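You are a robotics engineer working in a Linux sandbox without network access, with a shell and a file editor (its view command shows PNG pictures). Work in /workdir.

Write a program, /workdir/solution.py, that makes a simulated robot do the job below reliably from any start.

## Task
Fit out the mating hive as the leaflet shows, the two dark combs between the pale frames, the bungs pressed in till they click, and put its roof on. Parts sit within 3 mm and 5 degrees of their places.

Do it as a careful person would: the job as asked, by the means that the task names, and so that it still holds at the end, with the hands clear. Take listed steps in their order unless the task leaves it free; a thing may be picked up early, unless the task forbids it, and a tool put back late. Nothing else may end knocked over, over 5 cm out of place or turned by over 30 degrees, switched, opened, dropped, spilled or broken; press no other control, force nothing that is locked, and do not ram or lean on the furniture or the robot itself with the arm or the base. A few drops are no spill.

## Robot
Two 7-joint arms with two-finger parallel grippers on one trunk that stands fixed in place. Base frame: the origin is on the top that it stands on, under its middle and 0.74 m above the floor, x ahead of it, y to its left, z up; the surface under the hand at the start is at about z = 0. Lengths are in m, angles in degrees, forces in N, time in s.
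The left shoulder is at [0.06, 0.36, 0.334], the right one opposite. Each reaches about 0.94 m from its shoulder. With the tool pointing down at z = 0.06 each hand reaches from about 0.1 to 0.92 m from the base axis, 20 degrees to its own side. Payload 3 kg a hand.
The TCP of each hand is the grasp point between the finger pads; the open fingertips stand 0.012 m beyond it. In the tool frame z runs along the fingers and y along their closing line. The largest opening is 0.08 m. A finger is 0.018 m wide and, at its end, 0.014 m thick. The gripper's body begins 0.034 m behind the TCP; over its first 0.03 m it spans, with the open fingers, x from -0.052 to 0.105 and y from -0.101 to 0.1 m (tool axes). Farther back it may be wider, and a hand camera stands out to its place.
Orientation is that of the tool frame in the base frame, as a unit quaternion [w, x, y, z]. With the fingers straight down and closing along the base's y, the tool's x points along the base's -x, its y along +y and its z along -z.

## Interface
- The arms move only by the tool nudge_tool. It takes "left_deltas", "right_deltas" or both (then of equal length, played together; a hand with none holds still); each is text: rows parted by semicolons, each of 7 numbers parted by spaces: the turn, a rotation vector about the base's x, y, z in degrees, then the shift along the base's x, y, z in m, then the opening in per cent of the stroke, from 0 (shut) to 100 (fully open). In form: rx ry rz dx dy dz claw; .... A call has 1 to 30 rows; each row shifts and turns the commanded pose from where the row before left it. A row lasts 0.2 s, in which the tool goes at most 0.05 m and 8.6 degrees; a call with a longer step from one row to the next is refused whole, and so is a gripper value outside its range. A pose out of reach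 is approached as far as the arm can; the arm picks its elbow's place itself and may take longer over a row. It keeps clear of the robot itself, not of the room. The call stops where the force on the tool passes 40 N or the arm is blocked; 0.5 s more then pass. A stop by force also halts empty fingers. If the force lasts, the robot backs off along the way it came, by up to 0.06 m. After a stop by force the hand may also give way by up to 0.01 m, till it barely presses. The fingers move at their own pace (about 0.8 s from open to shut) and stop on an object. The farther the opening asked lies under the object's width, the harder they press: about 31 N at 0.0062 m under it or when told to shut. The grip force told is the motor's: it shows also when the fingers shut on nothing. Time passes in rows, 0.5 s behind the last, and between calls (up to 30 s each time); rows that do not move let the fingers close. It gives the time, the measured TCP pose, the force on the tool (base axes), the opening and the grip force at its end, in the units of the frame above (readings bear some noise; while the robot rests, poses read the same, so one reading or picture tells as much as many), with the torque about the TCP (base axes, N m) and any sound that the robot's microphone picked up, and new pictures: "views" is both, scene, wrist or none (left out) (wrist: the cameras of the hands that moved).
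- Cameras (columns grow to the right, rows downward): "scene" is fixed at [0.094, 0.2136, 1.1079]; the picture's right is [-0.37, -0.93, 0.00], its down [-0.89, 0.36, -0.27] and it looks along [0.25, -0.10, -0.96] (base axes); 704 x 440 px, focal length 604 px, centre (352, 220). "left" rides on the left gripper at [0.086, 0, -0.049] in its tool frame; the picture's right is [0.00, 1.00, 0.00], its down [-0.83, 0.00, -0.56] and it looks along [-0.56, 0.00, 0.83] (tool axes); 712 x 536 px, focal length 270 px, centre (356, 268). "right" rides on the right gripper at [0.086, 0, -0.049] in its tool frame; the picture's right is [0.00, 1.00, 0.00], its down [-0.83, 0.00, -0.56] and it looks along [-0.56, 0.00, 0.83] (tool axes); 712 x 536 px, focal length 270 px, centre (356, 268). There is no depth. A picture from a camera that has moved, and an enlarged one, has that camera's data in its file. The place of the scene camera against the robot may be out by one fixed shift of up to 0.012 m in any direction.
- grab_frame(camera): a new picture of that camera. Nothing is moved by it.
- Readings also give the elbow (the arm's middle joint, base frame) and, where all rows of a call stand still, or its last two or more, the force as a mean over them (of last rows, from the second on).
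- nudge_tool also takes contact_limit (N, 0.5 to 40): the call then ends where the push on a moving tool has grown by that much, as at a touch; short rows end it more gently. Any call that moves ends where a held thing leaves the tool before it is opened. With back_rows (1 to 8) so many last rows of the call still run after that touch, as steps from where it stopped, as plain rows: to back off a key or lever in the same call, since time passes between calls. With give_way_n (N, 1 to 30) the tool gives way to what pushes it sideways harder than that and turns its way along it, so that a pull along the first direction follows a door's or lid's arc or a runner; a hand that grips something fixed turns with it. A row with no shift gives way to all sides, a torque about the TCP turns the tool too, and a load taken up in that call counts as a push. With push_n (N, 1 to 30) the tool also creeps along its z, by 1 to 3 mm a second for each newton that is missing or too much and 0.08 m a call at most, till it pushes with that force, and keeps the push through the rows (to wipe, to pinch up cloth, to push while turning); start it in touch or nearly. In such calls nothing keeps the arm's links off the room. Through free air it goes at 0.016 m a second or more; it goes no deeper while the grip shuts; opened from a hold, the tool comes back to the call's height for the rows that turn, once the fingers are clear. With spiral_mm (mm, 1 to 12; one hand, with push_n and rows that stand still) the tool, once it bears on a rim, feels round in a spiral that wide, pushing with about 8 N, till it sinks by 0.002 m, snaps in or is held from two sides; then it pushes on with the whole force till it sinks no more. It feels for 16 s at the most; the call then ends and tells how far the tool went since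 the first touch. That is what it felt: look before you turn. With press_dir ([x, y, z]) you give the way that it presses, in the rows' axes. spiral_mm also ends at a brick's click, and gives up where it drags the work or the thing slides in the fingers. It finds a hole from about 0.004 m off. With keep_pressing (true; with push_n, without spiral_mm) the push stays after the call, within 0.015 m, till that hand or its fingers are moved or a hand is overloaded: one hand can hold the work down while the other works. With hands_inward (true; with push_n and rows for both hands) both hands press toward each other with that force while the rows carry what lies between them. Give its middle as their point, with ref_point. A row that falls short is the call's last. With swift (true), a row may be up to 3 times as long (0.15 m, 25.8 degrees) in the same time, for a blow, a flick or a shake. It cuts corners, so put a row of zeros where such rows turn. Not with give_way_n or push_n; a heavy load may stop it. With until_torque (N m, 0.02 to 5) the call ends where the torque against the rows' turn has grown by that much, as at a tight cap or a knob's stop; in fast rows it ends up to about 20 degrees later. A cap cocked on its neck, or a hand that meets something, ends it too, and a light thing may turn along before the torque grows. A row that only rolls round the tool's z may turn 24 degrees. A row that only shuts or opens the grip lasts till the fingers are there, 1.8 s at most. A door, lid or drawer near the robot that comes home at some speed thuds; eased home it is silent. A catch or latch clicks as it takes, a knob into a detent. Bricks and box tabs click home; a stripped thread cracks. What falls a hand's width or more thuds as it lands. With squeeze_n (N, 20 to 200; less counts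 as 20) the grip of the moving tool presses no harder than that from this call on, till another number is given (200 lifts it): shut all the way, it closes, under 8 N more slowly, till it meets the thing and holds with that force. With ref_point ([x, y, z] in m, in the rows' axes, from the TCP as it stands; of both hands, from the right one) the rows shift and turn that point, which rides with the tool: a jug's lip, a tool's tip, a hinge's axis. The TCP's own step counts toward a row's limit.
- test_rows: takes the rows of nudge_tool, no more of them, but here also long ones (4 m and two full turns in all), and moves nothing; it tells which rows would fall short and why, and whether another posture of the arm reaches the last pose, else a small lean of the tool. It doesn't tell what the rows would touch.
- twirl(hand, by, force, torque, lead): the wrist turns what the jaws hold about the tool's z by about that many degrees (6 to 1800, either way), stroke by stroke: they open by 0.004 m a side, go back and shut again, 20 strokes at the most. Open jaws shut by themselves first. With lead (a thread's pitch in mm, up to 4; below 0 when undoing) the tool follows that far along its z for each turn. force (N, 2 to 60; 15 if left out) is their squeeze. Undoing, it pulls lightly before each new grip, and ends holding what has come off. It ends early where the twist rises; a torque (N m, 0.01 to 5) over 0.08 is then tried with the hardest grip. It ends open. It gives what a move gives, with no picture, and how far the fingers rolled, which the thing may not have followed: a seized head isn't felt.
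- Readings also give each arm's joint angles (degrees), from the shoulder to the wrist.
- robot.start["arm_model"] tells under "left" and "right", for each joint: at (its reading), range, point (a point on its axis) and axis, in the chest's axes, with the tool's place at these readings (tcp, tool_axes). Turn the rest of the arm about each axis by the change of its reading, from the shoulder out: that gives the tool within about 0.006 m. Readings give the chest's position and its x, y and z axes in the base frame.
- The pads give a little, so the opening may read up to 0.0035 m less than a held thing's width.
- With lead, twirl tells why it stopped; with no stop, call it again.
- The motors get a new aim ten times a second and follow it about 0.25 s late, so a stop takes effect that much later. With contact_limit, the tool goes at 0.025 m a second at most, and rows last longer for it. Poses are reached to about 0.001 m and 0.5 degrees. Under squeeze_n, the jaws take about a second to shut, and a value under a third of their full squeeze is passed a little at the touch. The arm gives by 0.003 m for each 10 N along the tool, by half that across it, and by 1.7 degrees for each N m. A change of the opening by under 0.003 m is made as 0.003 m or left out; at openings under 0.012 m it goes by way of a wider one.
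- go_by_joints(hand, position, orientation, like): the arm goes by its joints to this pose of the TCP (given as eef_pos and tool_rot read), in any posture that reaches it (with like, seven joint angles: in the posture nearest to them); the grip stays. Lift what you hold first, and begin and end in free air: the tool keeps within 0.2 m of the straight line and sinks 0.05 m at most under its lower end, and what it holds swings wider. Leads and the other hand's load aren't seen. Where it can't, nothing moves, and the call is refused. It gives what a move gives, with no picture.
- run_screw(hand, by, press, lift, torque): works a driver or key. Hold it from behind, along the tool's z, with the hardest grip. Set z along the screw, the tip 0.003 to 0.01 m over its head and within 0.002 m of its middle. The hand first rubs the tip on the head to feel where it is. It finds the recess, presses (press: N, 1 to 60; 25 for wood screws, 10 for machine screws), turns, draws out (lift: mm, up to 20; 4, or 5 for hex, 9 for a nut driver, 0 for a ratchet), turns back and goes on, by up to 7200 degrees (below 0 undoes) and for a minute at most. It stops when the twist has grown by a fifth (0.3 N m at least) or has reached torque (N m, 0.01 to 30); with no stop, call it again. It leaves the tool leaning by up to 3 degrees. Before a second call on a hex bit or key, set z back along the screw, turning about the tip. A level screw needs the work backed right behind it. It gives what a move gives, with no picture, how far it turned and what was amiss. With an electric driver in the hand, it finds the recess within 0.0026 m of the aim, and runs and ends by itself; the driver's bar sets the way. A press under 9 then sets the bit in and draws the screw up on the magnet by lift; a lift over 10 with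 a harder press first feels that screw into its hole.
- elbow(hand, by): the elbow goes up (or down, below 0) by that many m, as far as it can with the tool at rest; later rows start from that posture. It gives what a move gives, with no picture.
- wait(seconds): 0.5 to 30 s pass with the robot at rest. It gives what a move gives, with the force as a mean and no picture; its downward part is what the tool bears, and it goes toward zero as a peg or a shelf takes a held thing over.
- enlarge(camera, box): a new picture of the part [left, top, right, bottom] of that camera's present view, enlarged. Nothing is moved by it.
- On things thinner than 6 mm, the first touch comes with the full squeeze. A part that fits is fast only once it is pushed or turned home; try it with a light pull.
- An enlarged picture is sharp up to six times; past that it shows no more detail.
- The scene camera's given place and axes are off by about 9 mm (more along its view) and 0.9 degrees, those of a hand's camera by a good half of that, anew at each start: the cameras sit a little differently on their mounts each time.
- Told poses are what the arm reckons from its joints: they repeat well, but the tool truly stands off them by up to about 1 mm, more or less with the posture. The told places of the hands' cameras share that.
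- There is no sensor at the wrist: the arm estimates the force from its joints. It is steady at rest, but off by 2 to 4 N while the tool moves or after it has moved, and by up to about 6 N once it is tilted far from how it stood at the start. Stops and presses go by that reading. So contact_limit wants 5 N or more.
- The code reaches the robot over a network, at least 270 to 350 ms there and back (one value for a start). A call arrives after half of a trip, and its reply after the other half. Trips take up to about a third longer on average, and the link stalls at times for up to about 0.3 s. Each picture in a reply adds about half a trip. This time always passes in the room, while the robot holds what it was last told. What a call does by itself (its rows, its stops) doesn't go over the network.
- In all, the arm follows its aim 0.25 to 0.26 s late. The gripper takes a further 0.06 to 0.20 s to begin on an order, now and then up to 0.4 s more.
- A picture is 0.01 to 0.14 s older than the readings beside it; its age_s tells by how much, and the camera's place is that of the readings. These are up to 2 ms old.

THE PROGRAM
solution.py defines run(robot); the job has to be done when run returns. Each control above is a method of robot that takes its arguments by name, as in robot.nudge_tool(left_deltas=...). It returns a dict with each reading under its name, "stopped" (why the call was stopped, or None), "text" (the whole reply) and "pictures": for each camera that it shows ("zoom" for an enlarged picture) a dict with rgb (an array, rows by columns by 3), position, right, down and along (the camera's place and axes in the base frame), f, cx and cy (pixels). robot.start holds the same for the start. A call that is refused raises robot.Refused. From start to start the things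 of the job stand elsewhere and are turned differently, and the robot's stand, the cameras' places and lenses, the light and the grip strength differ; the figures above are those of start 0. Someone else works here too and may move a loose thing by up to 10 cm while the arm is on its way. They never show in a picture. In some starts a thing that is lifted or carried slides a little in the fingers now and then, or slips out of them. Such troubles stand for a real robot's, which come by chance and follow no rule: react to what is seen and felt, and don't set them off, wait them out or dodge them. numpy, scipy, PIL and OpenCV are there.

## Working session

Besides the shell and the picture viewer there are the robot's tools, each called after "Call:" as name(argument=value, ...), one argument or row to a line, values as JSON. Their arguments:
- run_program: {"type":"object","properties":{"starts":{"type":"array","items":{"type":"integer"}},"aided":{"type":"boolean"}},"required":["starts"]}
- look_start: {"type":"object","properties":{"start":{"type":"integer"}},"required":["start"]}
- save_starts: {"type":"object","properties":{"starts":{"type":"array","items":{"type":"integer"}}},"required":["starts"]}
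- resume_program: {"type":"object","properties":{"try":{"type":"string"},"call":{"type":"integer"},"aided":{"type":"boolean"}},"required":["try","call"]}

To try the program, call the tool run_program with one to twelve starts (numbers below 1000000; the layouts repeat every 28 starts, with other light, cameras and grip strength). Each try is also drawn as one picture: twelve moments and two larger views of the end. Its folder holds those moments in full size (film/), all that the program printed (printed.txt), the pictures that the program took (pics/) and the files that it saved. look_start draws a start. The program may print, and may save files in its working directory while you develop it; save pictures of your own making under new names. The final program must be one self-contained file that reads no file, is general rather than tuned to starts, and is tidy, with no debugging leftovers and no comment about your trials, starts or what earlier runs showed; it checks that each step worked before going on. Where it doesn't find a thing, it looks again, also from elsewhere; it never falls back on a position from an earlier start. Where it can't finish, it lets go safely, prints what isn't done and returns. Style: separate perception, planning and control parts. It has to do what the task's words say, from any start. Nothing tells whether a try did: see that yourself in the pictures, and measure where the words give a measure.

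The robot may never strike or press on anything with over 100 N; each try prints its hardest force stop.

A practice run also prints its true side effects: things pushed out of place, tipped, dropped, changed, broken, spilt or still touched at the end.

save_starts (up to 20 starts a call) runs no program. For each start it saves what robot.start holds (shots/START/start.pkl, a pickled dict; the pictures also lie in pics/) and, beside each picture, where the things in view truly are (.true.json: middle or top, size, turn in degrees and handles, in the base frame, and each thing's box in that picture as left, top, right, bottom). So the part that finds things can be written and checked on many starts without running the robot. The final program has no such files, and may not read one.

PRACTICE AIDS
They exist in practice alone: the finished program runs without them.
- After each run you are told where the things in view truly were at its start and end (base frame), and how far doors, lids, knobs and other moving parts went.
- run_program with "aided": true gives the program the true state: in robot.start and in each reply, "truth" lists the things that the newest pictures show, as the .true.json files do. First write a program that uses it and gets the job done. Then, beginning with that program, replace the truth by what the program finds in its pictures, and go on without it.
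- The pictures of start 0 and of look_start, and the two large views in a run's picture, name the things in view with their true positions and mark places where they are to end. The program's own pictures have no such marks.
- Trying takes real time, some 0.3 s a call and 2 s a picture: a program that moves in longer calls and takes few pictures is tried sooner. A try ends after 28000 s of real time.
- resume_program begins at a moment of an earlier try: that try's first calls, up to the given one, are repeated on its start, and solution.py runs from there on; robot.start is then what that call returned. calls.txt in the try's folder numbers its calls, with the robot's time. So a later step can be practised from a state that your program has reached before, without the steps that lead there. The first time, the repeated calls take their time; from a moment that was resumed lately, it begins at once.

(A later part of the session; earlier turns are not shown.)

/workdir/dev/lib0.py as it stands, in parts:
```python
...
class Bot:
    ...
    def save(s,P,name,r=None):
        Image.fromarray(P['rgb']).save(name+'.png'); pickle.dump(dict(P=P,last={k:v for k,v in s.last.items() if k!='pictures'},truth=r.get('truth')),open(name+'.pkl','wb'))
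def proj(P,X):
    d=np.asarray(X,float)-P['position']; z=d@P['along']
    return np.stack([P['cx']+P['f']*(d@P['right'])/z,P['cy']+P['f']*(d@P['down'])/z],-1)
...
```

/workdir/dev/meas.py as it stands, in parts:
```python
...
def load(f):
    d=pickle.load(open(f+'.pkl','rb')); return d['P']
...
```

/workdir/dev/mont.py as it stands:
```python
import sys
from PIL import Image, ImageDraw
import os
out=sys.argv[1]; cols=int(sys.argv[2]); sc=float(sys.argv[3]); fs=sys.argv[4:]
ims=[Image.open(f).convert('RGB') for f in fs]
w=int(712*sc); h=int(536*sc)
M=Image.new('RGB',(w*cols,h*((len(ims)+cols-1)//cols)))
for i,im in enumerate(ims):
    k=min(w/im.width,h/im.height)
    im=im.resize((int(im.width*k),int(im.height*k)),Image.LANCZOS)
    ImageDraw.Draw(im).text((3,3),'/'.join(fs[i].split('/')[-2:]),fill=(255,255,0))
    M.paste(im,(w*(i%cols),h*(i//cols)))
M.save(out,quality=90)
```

Call:
run_program(
  starts=[22],
  aided=true,
)

```text
start 22: the program ran to its end; ended at 98 s after 73 calls; force stops 0; side effects: none; picture: runs/006_start22/film.png
truly, at the start (base frame, m): foundation frame middle [0.418, 0.158, 0.058], turned -93.0 degrees; comb frame middle [0.413, 0.078, 0.058], turned -93.0 degrees; comb frame middle [0.411, 0.038, 0.058], turned -93.0 degrees; foundation frame middle [0.415, 0.118, 0.058], turned -93.0 degrees; queen excluder middle [0.408, -0.002, 0.064], turned -93.0 degrees; entrance gate middle [0.6, 0.056, 0.004], turned -84.0 degrees; syrup feeder middle [0.159, -0.005, 0.053], turned 127.0 degrees; crown board middle [0.156, -0.551, 0.013], turned 3.0 degrees; hive roof middle [0.459, -0.557, 0.032], turned 89.0 degrees; cork bung middle [0.269, 0.032, 0.012], turned -90.0 degrees; cork bung middle [0.271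, 0.113, 0.012], turned 64.0 degrees; mating hive middle [0.258, -0.25, 0.069], turned -90.0 degrees; leaflet middle [0.672, -0.247, 0.133], turned -91.0 degrees; frame rack middle [0.412, 0.058, 0.014], turned -93.0 degrees
truly, at the end (base frame, m): foundation frame middle [0.418, 0.158, 0.058], turned -93.0 degrees; comb frame middle [0.413, 0.078, 0.058], turned -93.0 degrees; comb frame middle [0.411, 0.038, 0.058], turned -93.0 degrees; foundation frame middle [0.415, 0.118, 0.058], turned -93.0 degrees; queen excluder middle [0.408, -0.002, 0.064], turned -93.0 degrees; entrance gate middle [0.6, 0.056, 0.004], turned -84.0 degrees; syrup feeder middle [0.159, -0.005, 0.053], turned 127.0 degrees; crown board middle [0.156, -0.551, 0.013], turned 3.0 degrees; hive roof middle [0.459, -0.557, 0.032], turned 89.0 degrees; cork bung middle [0.269, 0.032, 0.012], turned -90.0 degrees; cork bung middle [0.271, 0.113, 0.012], turned 64.0 degrees; mating hive middle [0.258, -0.25, 0.069], turned -90.0 degrees; frame rack middle [0.412, 0.058, 0.014], turned -93.0 degrees
-0.0003] [0.1 0.1 0.1] [19.1, -27.5, -13.9, 113.2, -6.2, 93.7, 6.3]
TEST left [ 0.179 -0.25   0.105] 1.8 ['stopped', 'text', 'left hand would fall short', 'truth', 'pictures'] left hand would fall short: row 2 (row 2: the arm would meet the other arm; short by 0.016 m and 0.0 degrees; another posture of the arm reaches the last pose)
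right [ 0.389 -0.24   0.65 ] err [0.0006 0.0003 0.0003] [0.3 0.2 0.3] [28.3, -27.5, -5.2, 98.0, -2.2, 109.6, 2.5]
TEST left [ 0.179 -0.25   0.105] 1.6 ['stopped', 'text', 'left hand would fall short', 'truth', 'pictures'] left hand would fall short: row 2 (row 2: the arm would meet the other arm; short by 0.004 m and 0.0 degrees; another posture of the arm reaches the last pose)
right [ 0.45 -0.65  0.4 ] err [0.0007 0.0001 0.0003] [ 0.   0.1 -0. ] [8.0, -17.4, -40.2, 122.6, -11.8, 71.4, 3.0]
t: 95.8
left_eef_pos: [0.1932, -0.2196, 0.2494]
left_tool_rot: [-0.001, -0.001, 1.0, 0.0]
left_force: [-0.2, 1.9, -0.8]
left_torque: [-0.06, 0.04, 0.05]
left_grip_width: 0.08
left_grasp_force: 0.0
left_joint angles: [46.0, 15.3, 32.7, 114.2, -10.1, 53.3, 83.9]
left_elbow: [0.132, 0.2209, 0.6209]
left hand out of reach, approached as far as the arm can: row 7 (row 7: the arm would meet the other arm; short by 0.033 m and 0.0 degrees)
right_eef_pos: [0.4497, -0.6497, 0.4002]
right_tool_rot: [-0.001, 0.259, 0.966, 0.0]
right_force: [-0.4, -0.9, -1.0]
right_torque: [0.07, 0.01, 0.06]
right_grip_width: 0.08
right_grasp_force: 0.1
right_joint angles: [7.9, -17.6, -40.1, 122.7, -11.9, 71.3, 3.0]
right_elbow: [0.032, -0.4181, 0.6542]
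left joints allow a turn about the tool's z of: [40.0, 0.0]
chest position: [-0.0002, 0.0, 0.3339]
chest axes: [[1.0, -0.0001, 0.0], [0.0001, 1.0, 0.0], [0.0, 0.0, 1.0]]
t: 97.0
left_eef_pos: [0.1802, -0.2504, 0.1705]
left_tool_rot: [-0.001, -0.001, 1.0, 0.0]
left_force: [2.3, 1.5, 1.1]
left_torque: [-0.01, 0.4, 0.0]
left_grip_width: 0.08
left_grasp_force: 0.0
left_joint angles: [51.4, 27.1, 29.4, 110.4, -17.6, 46.9, 90.4]
left_elbow: [0.158, 0.1721, 0.582]
right_eef_pos: [0.4499, -0.6494, 0.4002]
right_tool_rot: [-0.001, 0.259, 0.966, -0.001]
right_force: [-0.6, -1.1, -1.4]
right_torque: [0.09, -0.03, 0.07]
right_grip_width: 0.08
right_grasp_force: 0.1
right_joint angles: [7.9, -17.6, -40.1, 122.8, -11.9, 71.3, 3.0]
right_elbow: [0.0321, -0.417, 0.6542]
left joints allow a turn about the tool's z of: [220.0, -30.0]
chest position: [-0.0002, 0.0, 0.3339]
chest axes: [[1.0, 0.0, 0.0], [0.0, 1.0, 0.0], [0.0, 0.0, 1.0]]
```

```bash
cd /workdir; cd runs/006*; grep -v "^left_\|^right_\|^chest" printed.txt | cut -c1-700
```

```text
TEST right [ 0.156 -0.551  0.018] 1.5 ['stopped', 'text', 'right hand would fall short', 'truth', 'pictures'] right hand would fall short: row 2, 3 (row 2: joint 2, 4 at its end (1 is at the shoulder); short by 0.006 m and 0.0 degrees; another posture of the arm reaches the last pose)
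TEST right [ 0.156 -0.551  0.018] 2.0 ['stopped', 'text', 'right hand would fall short', 'truth', 'pictures'] right hand would fall short: row 2, 3 (row 2: joint 2, 4 at its end (1 is at the shoulder); short by 0.005 m and 2.0 degrees; another posture of the arm reaches the last pose)
TEST right [ 0.275 -0.25   0.143] 1.6 ['stopped', 'text', 'right hand would fall short', 'truth', 'pictures'] right hand would fall short: row 2 (row 2: joint 2, 4 at its end (1 is at the shoulder); short by 0.06 m and 0.0 degrees; another posture of the arm reaches the last pose)
TEST right [ 0.275 -0.25   0.143] 1.5 ['stopped', 'text', 'right hand would fall short', 'truth', 'pictures'] right hand would fall short: row 2 (row 2: joint 2, 4 at its end (1 is at the shoulder); short by 0.06 m and 0.0 degrees; another posture of the arm reaches the last pose)
right [ 0.502 -0.557  0.251] err [-0.0001  0.0009  0.0005] [-0.  -0.   0.4] [-9.4, 14.0, -10.6, 111.0, -9.0, 87.6, -17.8]
right [ 0.325 -0.557  0.209] err [0.0003 0.0003 0.0004] [ 0.1  0.2 -0.1] [-12.3, -37.2, -37.6, 173.8, -22.9, 27.7, -26.3]
right [ 0.459 -0.691  0.209] err [-0.0002 -0.0005  0.0004] [-0.4  0.   0. ] [65.4, -34.3, -103.8, 123.1, -24.3, 60.9, -113.8]
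right [ 0.156 -0.526  0.224] err [ 0.0412 -0.0223  0.0955] [ 6.2  0.4 -0.4] [10.1, -98.5, -34.1, 173.8, -58.5, 105.5, -89.2]
right [ 0.258 -0.551  0.199] err [ 0.0007 -0.0007 -0.0004] [-0.4  0.3 -0.1] [18.7, -79.4, -70.8, 165.7, -64.5, 87.9, -125.0]
right [ 0.258 -0.551  0.199] err [-0.0005 -0.0003 -0.    ] [-0.3  0.  -0.4] [21.8, -83.1, -70.3, 166.4, -68.7, 93.7, -170.6]
right [ 0.225 -0.633  0.138] err [ 0.     -0.0003  0.0006] [-0.6 -0.1 -0.3] [12.4, -59.4, -88.8, 155.7, -53.1, 66.1, -104.6]
right [ 0.225 -0.633  0.138] err [-0.0005 -0.0007  0.0001] [-0.3 -0.3 -0.1] [24.1, -67.2, -87.6, 150.8, -62.6, 86.7, -139.5]
right [ 0.45 -0.45  0.45] err [-0.0005  0.0001  0.0001] [-0.1 -0.1 -0.2] [24.2, -34.1, -28.9, 129.6, -16.0, 81.3, -57.7]
right [ 0.45 -0.45  0.45] err [0.     0.0001 0.0008] [-0.  -0.3  0.4] [15.0, -9.9, -22.8, 109.1, -7.8, 109.6, -7.5]
right [ 0.378 -0.678  0.4  ] err [ 0.0009 -0.0002  0.0004] [ 0.2 -0.3 -0.2] [-1.7, -25.1, -37.7, 128.6, -15.4, 72.2, 13.3]
TEST left [ 0.179 -0.25   0.105] 1.8 ['stopped', 'text', 'left hand would fall short', 'truth', 'pictures'] left hand would fall short: row 2, 3 (row 2: the arm would meet the other arm; short by 0.043 m and 0.0 degrees; another posture of the arm reaches the last pose)
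right [ 0.483 -0.514  0.45 ] err [0.0004 0.0001 0.0004] [-0.3  0.1  0.4] [11.5, -22.7, -26.4, 122.1, -10.3, 78.6, 8.5]
TEST left [ 0.179 -0.25   0.105] 1.9 ['stopped', 'text', 'left hand would fall short', 'truth', 'pictures'] left hand would fall short: row 2 (row 2: the arm would meet the other arm; short by 0.03 m and 0.0 degrees; another posture of the arm reaches the last pose)
right [ 0.46 -0.36  0.55] err [-0.0005 -0.0002 -0.0003] [0.1 0.1 0.1] [19.1, -27.5, -13.9, 113.2, -6.2, 93.7, 6.3]
TEST left [ 0.179 -0.25   0.105] 1.8 ['stopped', 'text', 'left hand would fall short', 'truth', 'pictures'] left hand would fall short: row 2 (row 2: the arm would meet the other arm; short by 0.016 m and 0.0 degrees; another posture of the arm reaches the last pose)
right [ 0.389 -0.24   0.65 ] err [0.0006 0.0003 0.0003] [0.3 0.2 0.3] [28.3, -27.5, -5.2, 98.0, -2.2, 109.6, 2.5]
TEST left [ 0.179 -0.25   0.105] 1.6 ['stopped', 'text', 'left hand would fall short', 'truth', 'pictures'] left hand would fall short: row 2 (row 2: the arm would meet the other arm; short by 0.004 m and 0.0 degrees; another posture of the arm reaches the last pose)
right [ 0.45 -0.65  0.4 ] err [0.0007 0.0001 0.0003] [ 0.   0.1 -0. ] [8.0, -17.4, -40.2, 122.6, -11.8, 71.4, 3.0]
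t: 95.8
left hand out of reach, approached as far as the arm can: row 7 (row 7: the arm would meet the other arm; short by 0.033 m and 0.0 degrees)
left joints allow a turn about the tool's z of: [40.0, 0.0]
t: 97.0
left joints allow a turn about the tool's z of: [220.0, -30.0]
```

```bash
cd /workdir/runs/006_start22; ls -la --time-style=full-iso | awk '{print $7,$9}' | sort | head -40 | tr '\n' ' '; python3 ../../dev/mont.py ../../dev/a.jpg 3 0.8 v0.png v1.png v2.png v3.png v4.png v5.png over.png scene.png ins.png
```

```text
  00:00:00.000000000 calls.txt 00:00:00.000000000 film.png 16:21:28.639101513 .. 16:21:28.646342756 solution.py 16:21:50.007102414 v0.png 16:21:50.013378759 v0.pkl 16:22:07.239103141 v1.png 16:22:07.243817423 v1.pkl 16:22:27.307103987 v2.png 16:22:27.314106158 v2.pkl 16:22:44.631104718 v3.png 16:22:44.636819818 v3.pkl 16:23:12.791105906 v4.png 16:23:12.795320209 v4.pkl 16:23:49.755107465 v5.png 16:23:49.760828329 v5.pkl 16:24:19.699108728 over.png 16:24:19.703108728 over.pkl 16:25:30.645035817 printed.txt 16:25:32.483111798 scene.png 16:25:32.487654585 scene.pkl 16:25:35.533924423 pics 16:25:35.759111936 ins.png 16:25:35.762701627 ins.pkl 16:25:49.847112530 film 16:25:49.859112531 . 
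```

View /workdir/dev/a.jpg

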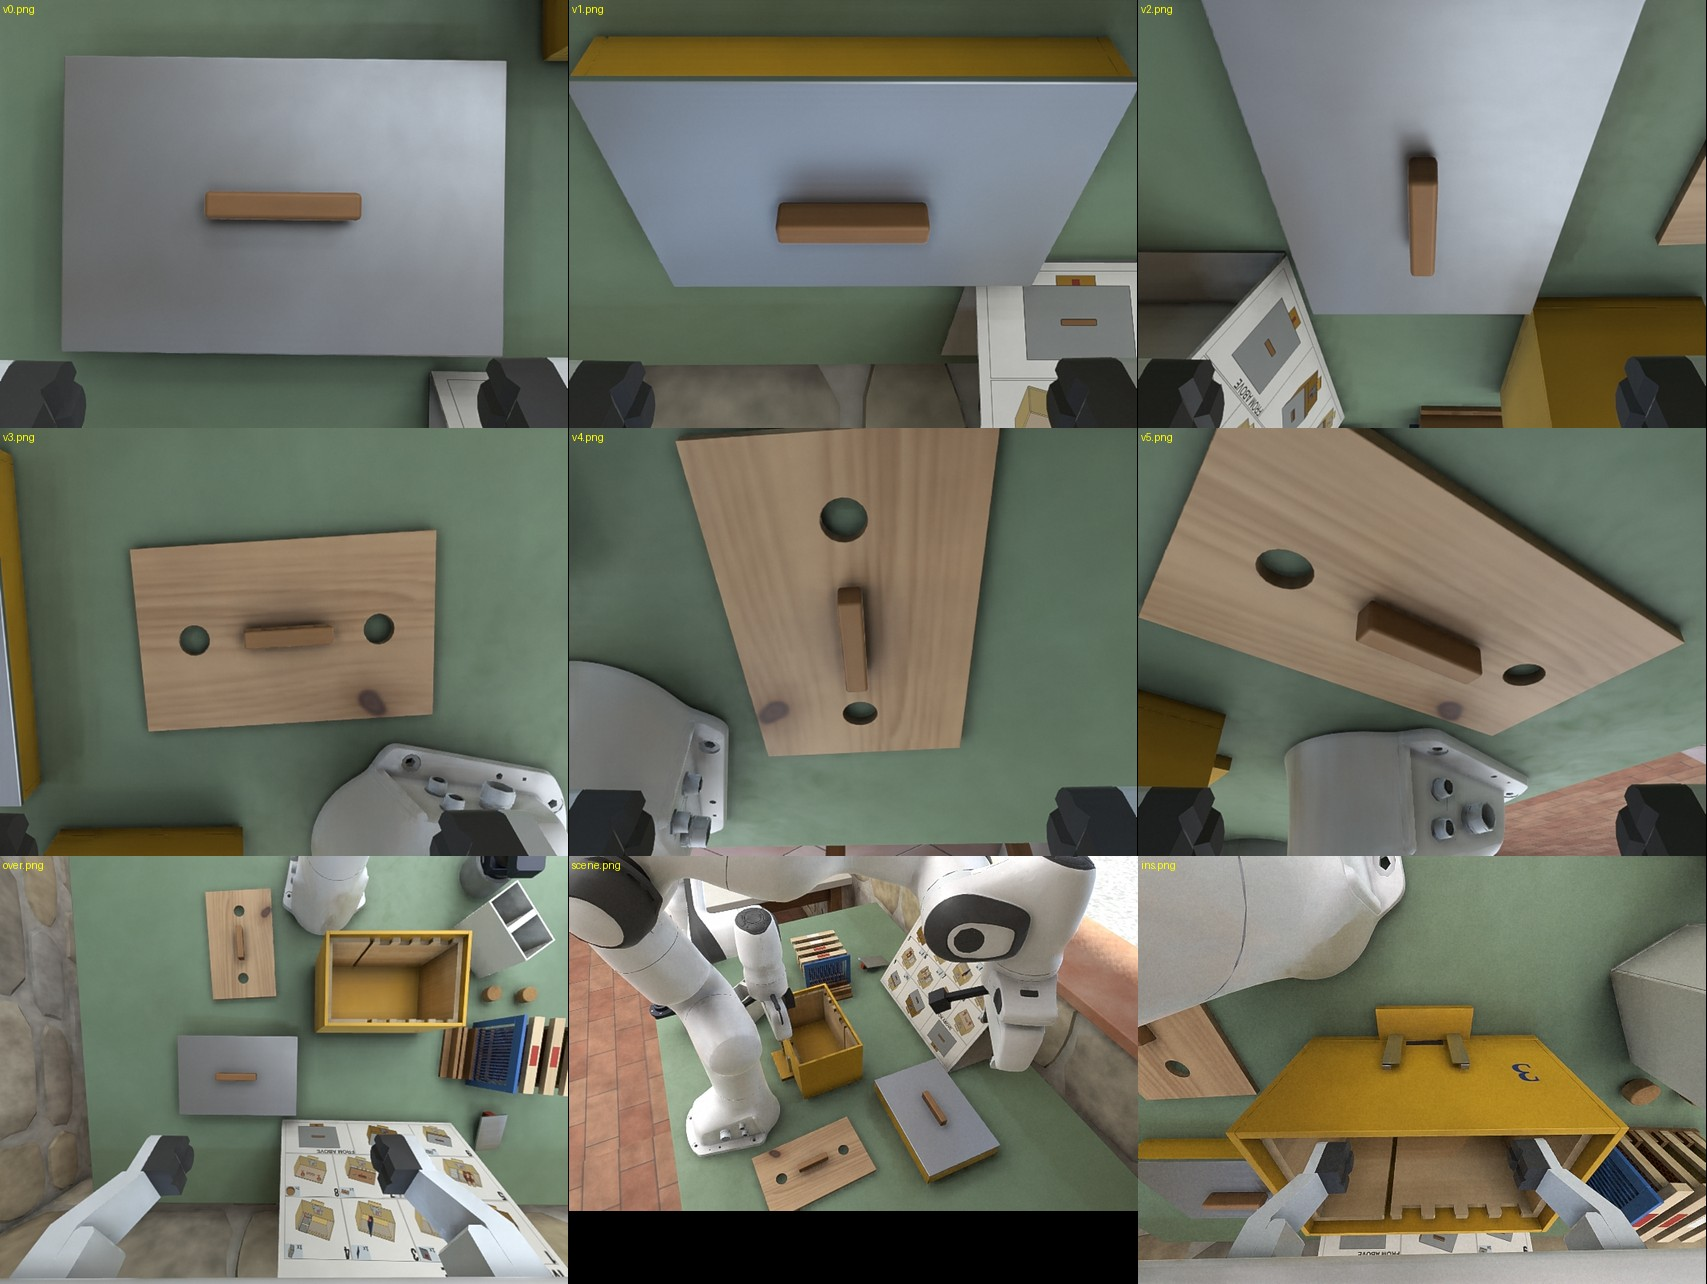

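```bash
cd /workdir
mkdir -p src; cat > src/a_geometry.py <<'E'
"""Fit out the mating hive in the leaflet's order.

The file has five parts: geometry, the things of the job, perception, planning and control.
Poses are 4 x 4 matrices in the base frame; lengths are in m and angles in degrees.
"""
import itertools
from dataclasses import dataclass, field

import cv2
import numpy as np
from scipy.optimize import least_squares
from scipy.spatial.transform import Rotation

MM = 0.001
HANDS = ("left", "right")


class Trouble(Exception):
    """A step did not work as planned."""


# =====================================================================================
# Geometry
# =====================================================================================

def shift(x=0.0, y=0.0, z=0.0):
    pose = np.eye(4)
    pose[:3, 3] = x, y, z
    return pose


def turn(axis, degrees):
    pose = np.eye(4)
    pose[:3, :3] = Rotation.from_euler(axis, degrees, degrees=True).as_matrix()
    return pose


def from_twist(twist):
    """The pose of a shift (m) and a rotation vector (rad)."""
    pose = shift(*twist[:3])
    pose[:3, :3] = Rotation.from_rotvec(twist[3:]).as_matrix()
    return pose


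def inverse(pose):
    result = np.eye(4)
    result[:3, :3] = pose[:3, :3].T
    result[:3, 3] = -pose[:3, :3].T @ pose[:3, 3]
    return result


def apply(pose, points):
    return np.asarray(points, float) @ pose[:3, :3].T + pose[:3, 3]


def unit(vectors):
    return vectors / np.maximum(np.linalg.norm(vectors, axis=-1, keepdims=True), 1e-12)


def rotation_between(start, end):
    """The rotation vector (degrees, base axes) that turns one pose into another."""
    return Rotation.from_matrix(end[:3, :3] @ start[:3, :3].T).as_rotvec(degrees=True)


def gap(start, end):
    """Distance and angle between two poses."""
    return np.linalg.norm(end[:3, 3] - start[:3, 3]), np.linalg.norm(rotation_between(start, end))


def blend(start, end, share):
    pose = from_twist(np.r_[0, 0, 0, np.radians(rotation_between(start, end)) * share]) @ start
    pose[:3, 3] = start[:3, 3] + share * (end[:3, 3] - start[:3, 3])
    return pose


def line(start, end, step=0.02, angle=10.0):
    """Poses along the straight way, the start left out."""
    distance, degrees = gap(start, end)
    count = max(1, int(np.ceil(max(distance / step, degrees / angle))))
    return [blend(start, end, i / count) for i in range(1, count + 1)]


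def heading(vector):
    return np.degrees(np.arctan2(vector[1], vector[0]))


def wrap(degrees):
    return (degrees + 180.0) % 360.0 - 180.0


class Boxes:
    """A set of oriented boxes."""

    def __init__(self, centres, axes, halves):
        self.centres, self.axes, self.halves = centres, axes, halves

    @classmethod
    def of(cls, spans):
        """From rows of x0, x1, y0, y1, z0, z1 in mm."""
        spans = np.sort(np.array(spans, float).reshape(-1, 3, 2), axis=2) * MM
        return cls(spans.mean(2), np.tile(np.eye(3), (len(spans), 1, 1)), np.ptp(spans, axis=2) / 2)

    @classmethod
    def join(cls, sets):
        sets = [cls.of([])] + list(sets)
        return cls(*(np.concatenate([getattr(s, name) for s in sets]) for name in ("centres", "axes", "halves")))

    def at(self, pose):
        return Boxes(apply(pose, self.centres), pose[:3, :3] @ self.axes, self.halves)

    def along(self, poses):
        return Boxes.join(self.at(pose) for pose in poses)

    def corners(self):
        signs = np.array(list(itertools.product((-1, 1), repeat=3)))
        offsets = np.einsum("bij,bsj->bsi", self.axes, self.halves[:, None] * signs)
        return (self.centres[:, None] + offsets).reshape(-1, 3)

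    def local(self, points):
        return np.einsum("pbi,bij->pbj", points[:, None] - self.centres, self.axes)

    def distance(self, points):
        """Signed distance from each point to the nearest box."""
        excess = np.abs(self.local(points)) - self.halves
        distances = np.linalg.norm(np.maximum(excess, 0), axis=2) + np.minimum(excess.max(2), 0)
        return distances.min(1, initial=np.inf)

    def hide(self, eye, points):
        """Which points lie behind a box as seen from the eye."""
        origin = self.local(eye[None])
        ray = self.local(points) - origin
        ray[np.abs(ray) < 1e-9] = 1e-9
        one, two = (-self.halves - origin) / ray, (self.halves - origin) / ray
        enter, leave = np.minimum(one, two).max(2), np.maximum(one, two).min(2)
        return ((enter < leave) & (enter > 0) & (enter < 1)).any(1)

    def clearance(self, other, enough=0.03):
        """The gap to another set by separating axes; negative where they overlap."""
        offsets = other.centres[None] - self.centres[:, None]
        reach = [np.einsum("bij,bj->bi", np.abs(s.axes), s.halves) for s in (self, other)]
        mine, theirs = np.nonzero((np.abs(offsets) - reach[0][:, None] - reach[1][None]).max(2) < enough)
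        if not len(mine):
            return enough
        a, b = self.axes[mine].transpose(0, 2, 1), other.axes[theirs].transpose(0, 2, 1)
        crossed = np.cross(a[:, :, None], b[:, None]).reshape(-1, 9, 3)
        crossed = np.where(np.linalg.norm(crossed, axis=2, keepdims=True) < 1e-6, a[:, :1], crossed)
        axes = unit(np.concatenate([a, b, crossed], axis=1))
        apart = np.abs(axes @ offsets[mine, theirs][..., None])
        apart -= np.abs(axes @ self.axes[mine]) @ self.halves[mine][..., None]
        apart -= np.abs(axes @ other.axes[theirs]) @ other.halves[theirs][..., None]
        return min(enough, apart.max(axis=(1, 2)).min())


E
cat > dev/room.py <<'E'
import pickle,json,numpy as np,cv2
from lib0 import *
tiles=[]
for s in [0,1,2,3,9,11,22,25]:
    d=pickle.load(open(f'../shots/{s}/start.pkl','rb'))
    xs=np.arange(1.1,-0.3,-0.004); ys=np.arange(1.2,-1.2,-0.004)
    X=np.stack(list(np.meshgrid(xs,ys,indexing='ij'))+[np.zeros((len(xs),len(ys)))],-1)
    out=np.zeros(X.shape,np.uint8)
    for c in ('left','right','scene'):
        P=d['pictures'][c]; uv=proj(P,X).astype(np.float32); z=(X-P['position'])@P['along']
        im=cv2.remap(P['rgb'],uv[...,0],uv[...,1],1); im[z<0]=0
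        g=(im[...,1].astype(int)>im[...,0]+6)&(im[...,1].astype(int)>im[...,2]+3)
        take=g|(out.sum(2)==0)
        out[take]=im[take]
    for y in np.arange(-1,1.1,.2): out[:,int((1.2-y)/.004)]=255*(abs(y)<.01)+60
    for x in np.arange(-0.2,1.1,.2): out[int((1.1-x)/.004)]=255*(abs(x)<.01)+60
    cv2.putText(out,str(s),(5,20),0,.7,(255,255,0),2); tiles.append(out)
Image.fromarray(np.vstack([np.hstack(tiles[i:i+2]) for i in range(0,8,2)])).save('a.jpg',quality=85)
E
cd dev; python3 room.py
```

```text
(no output)
```

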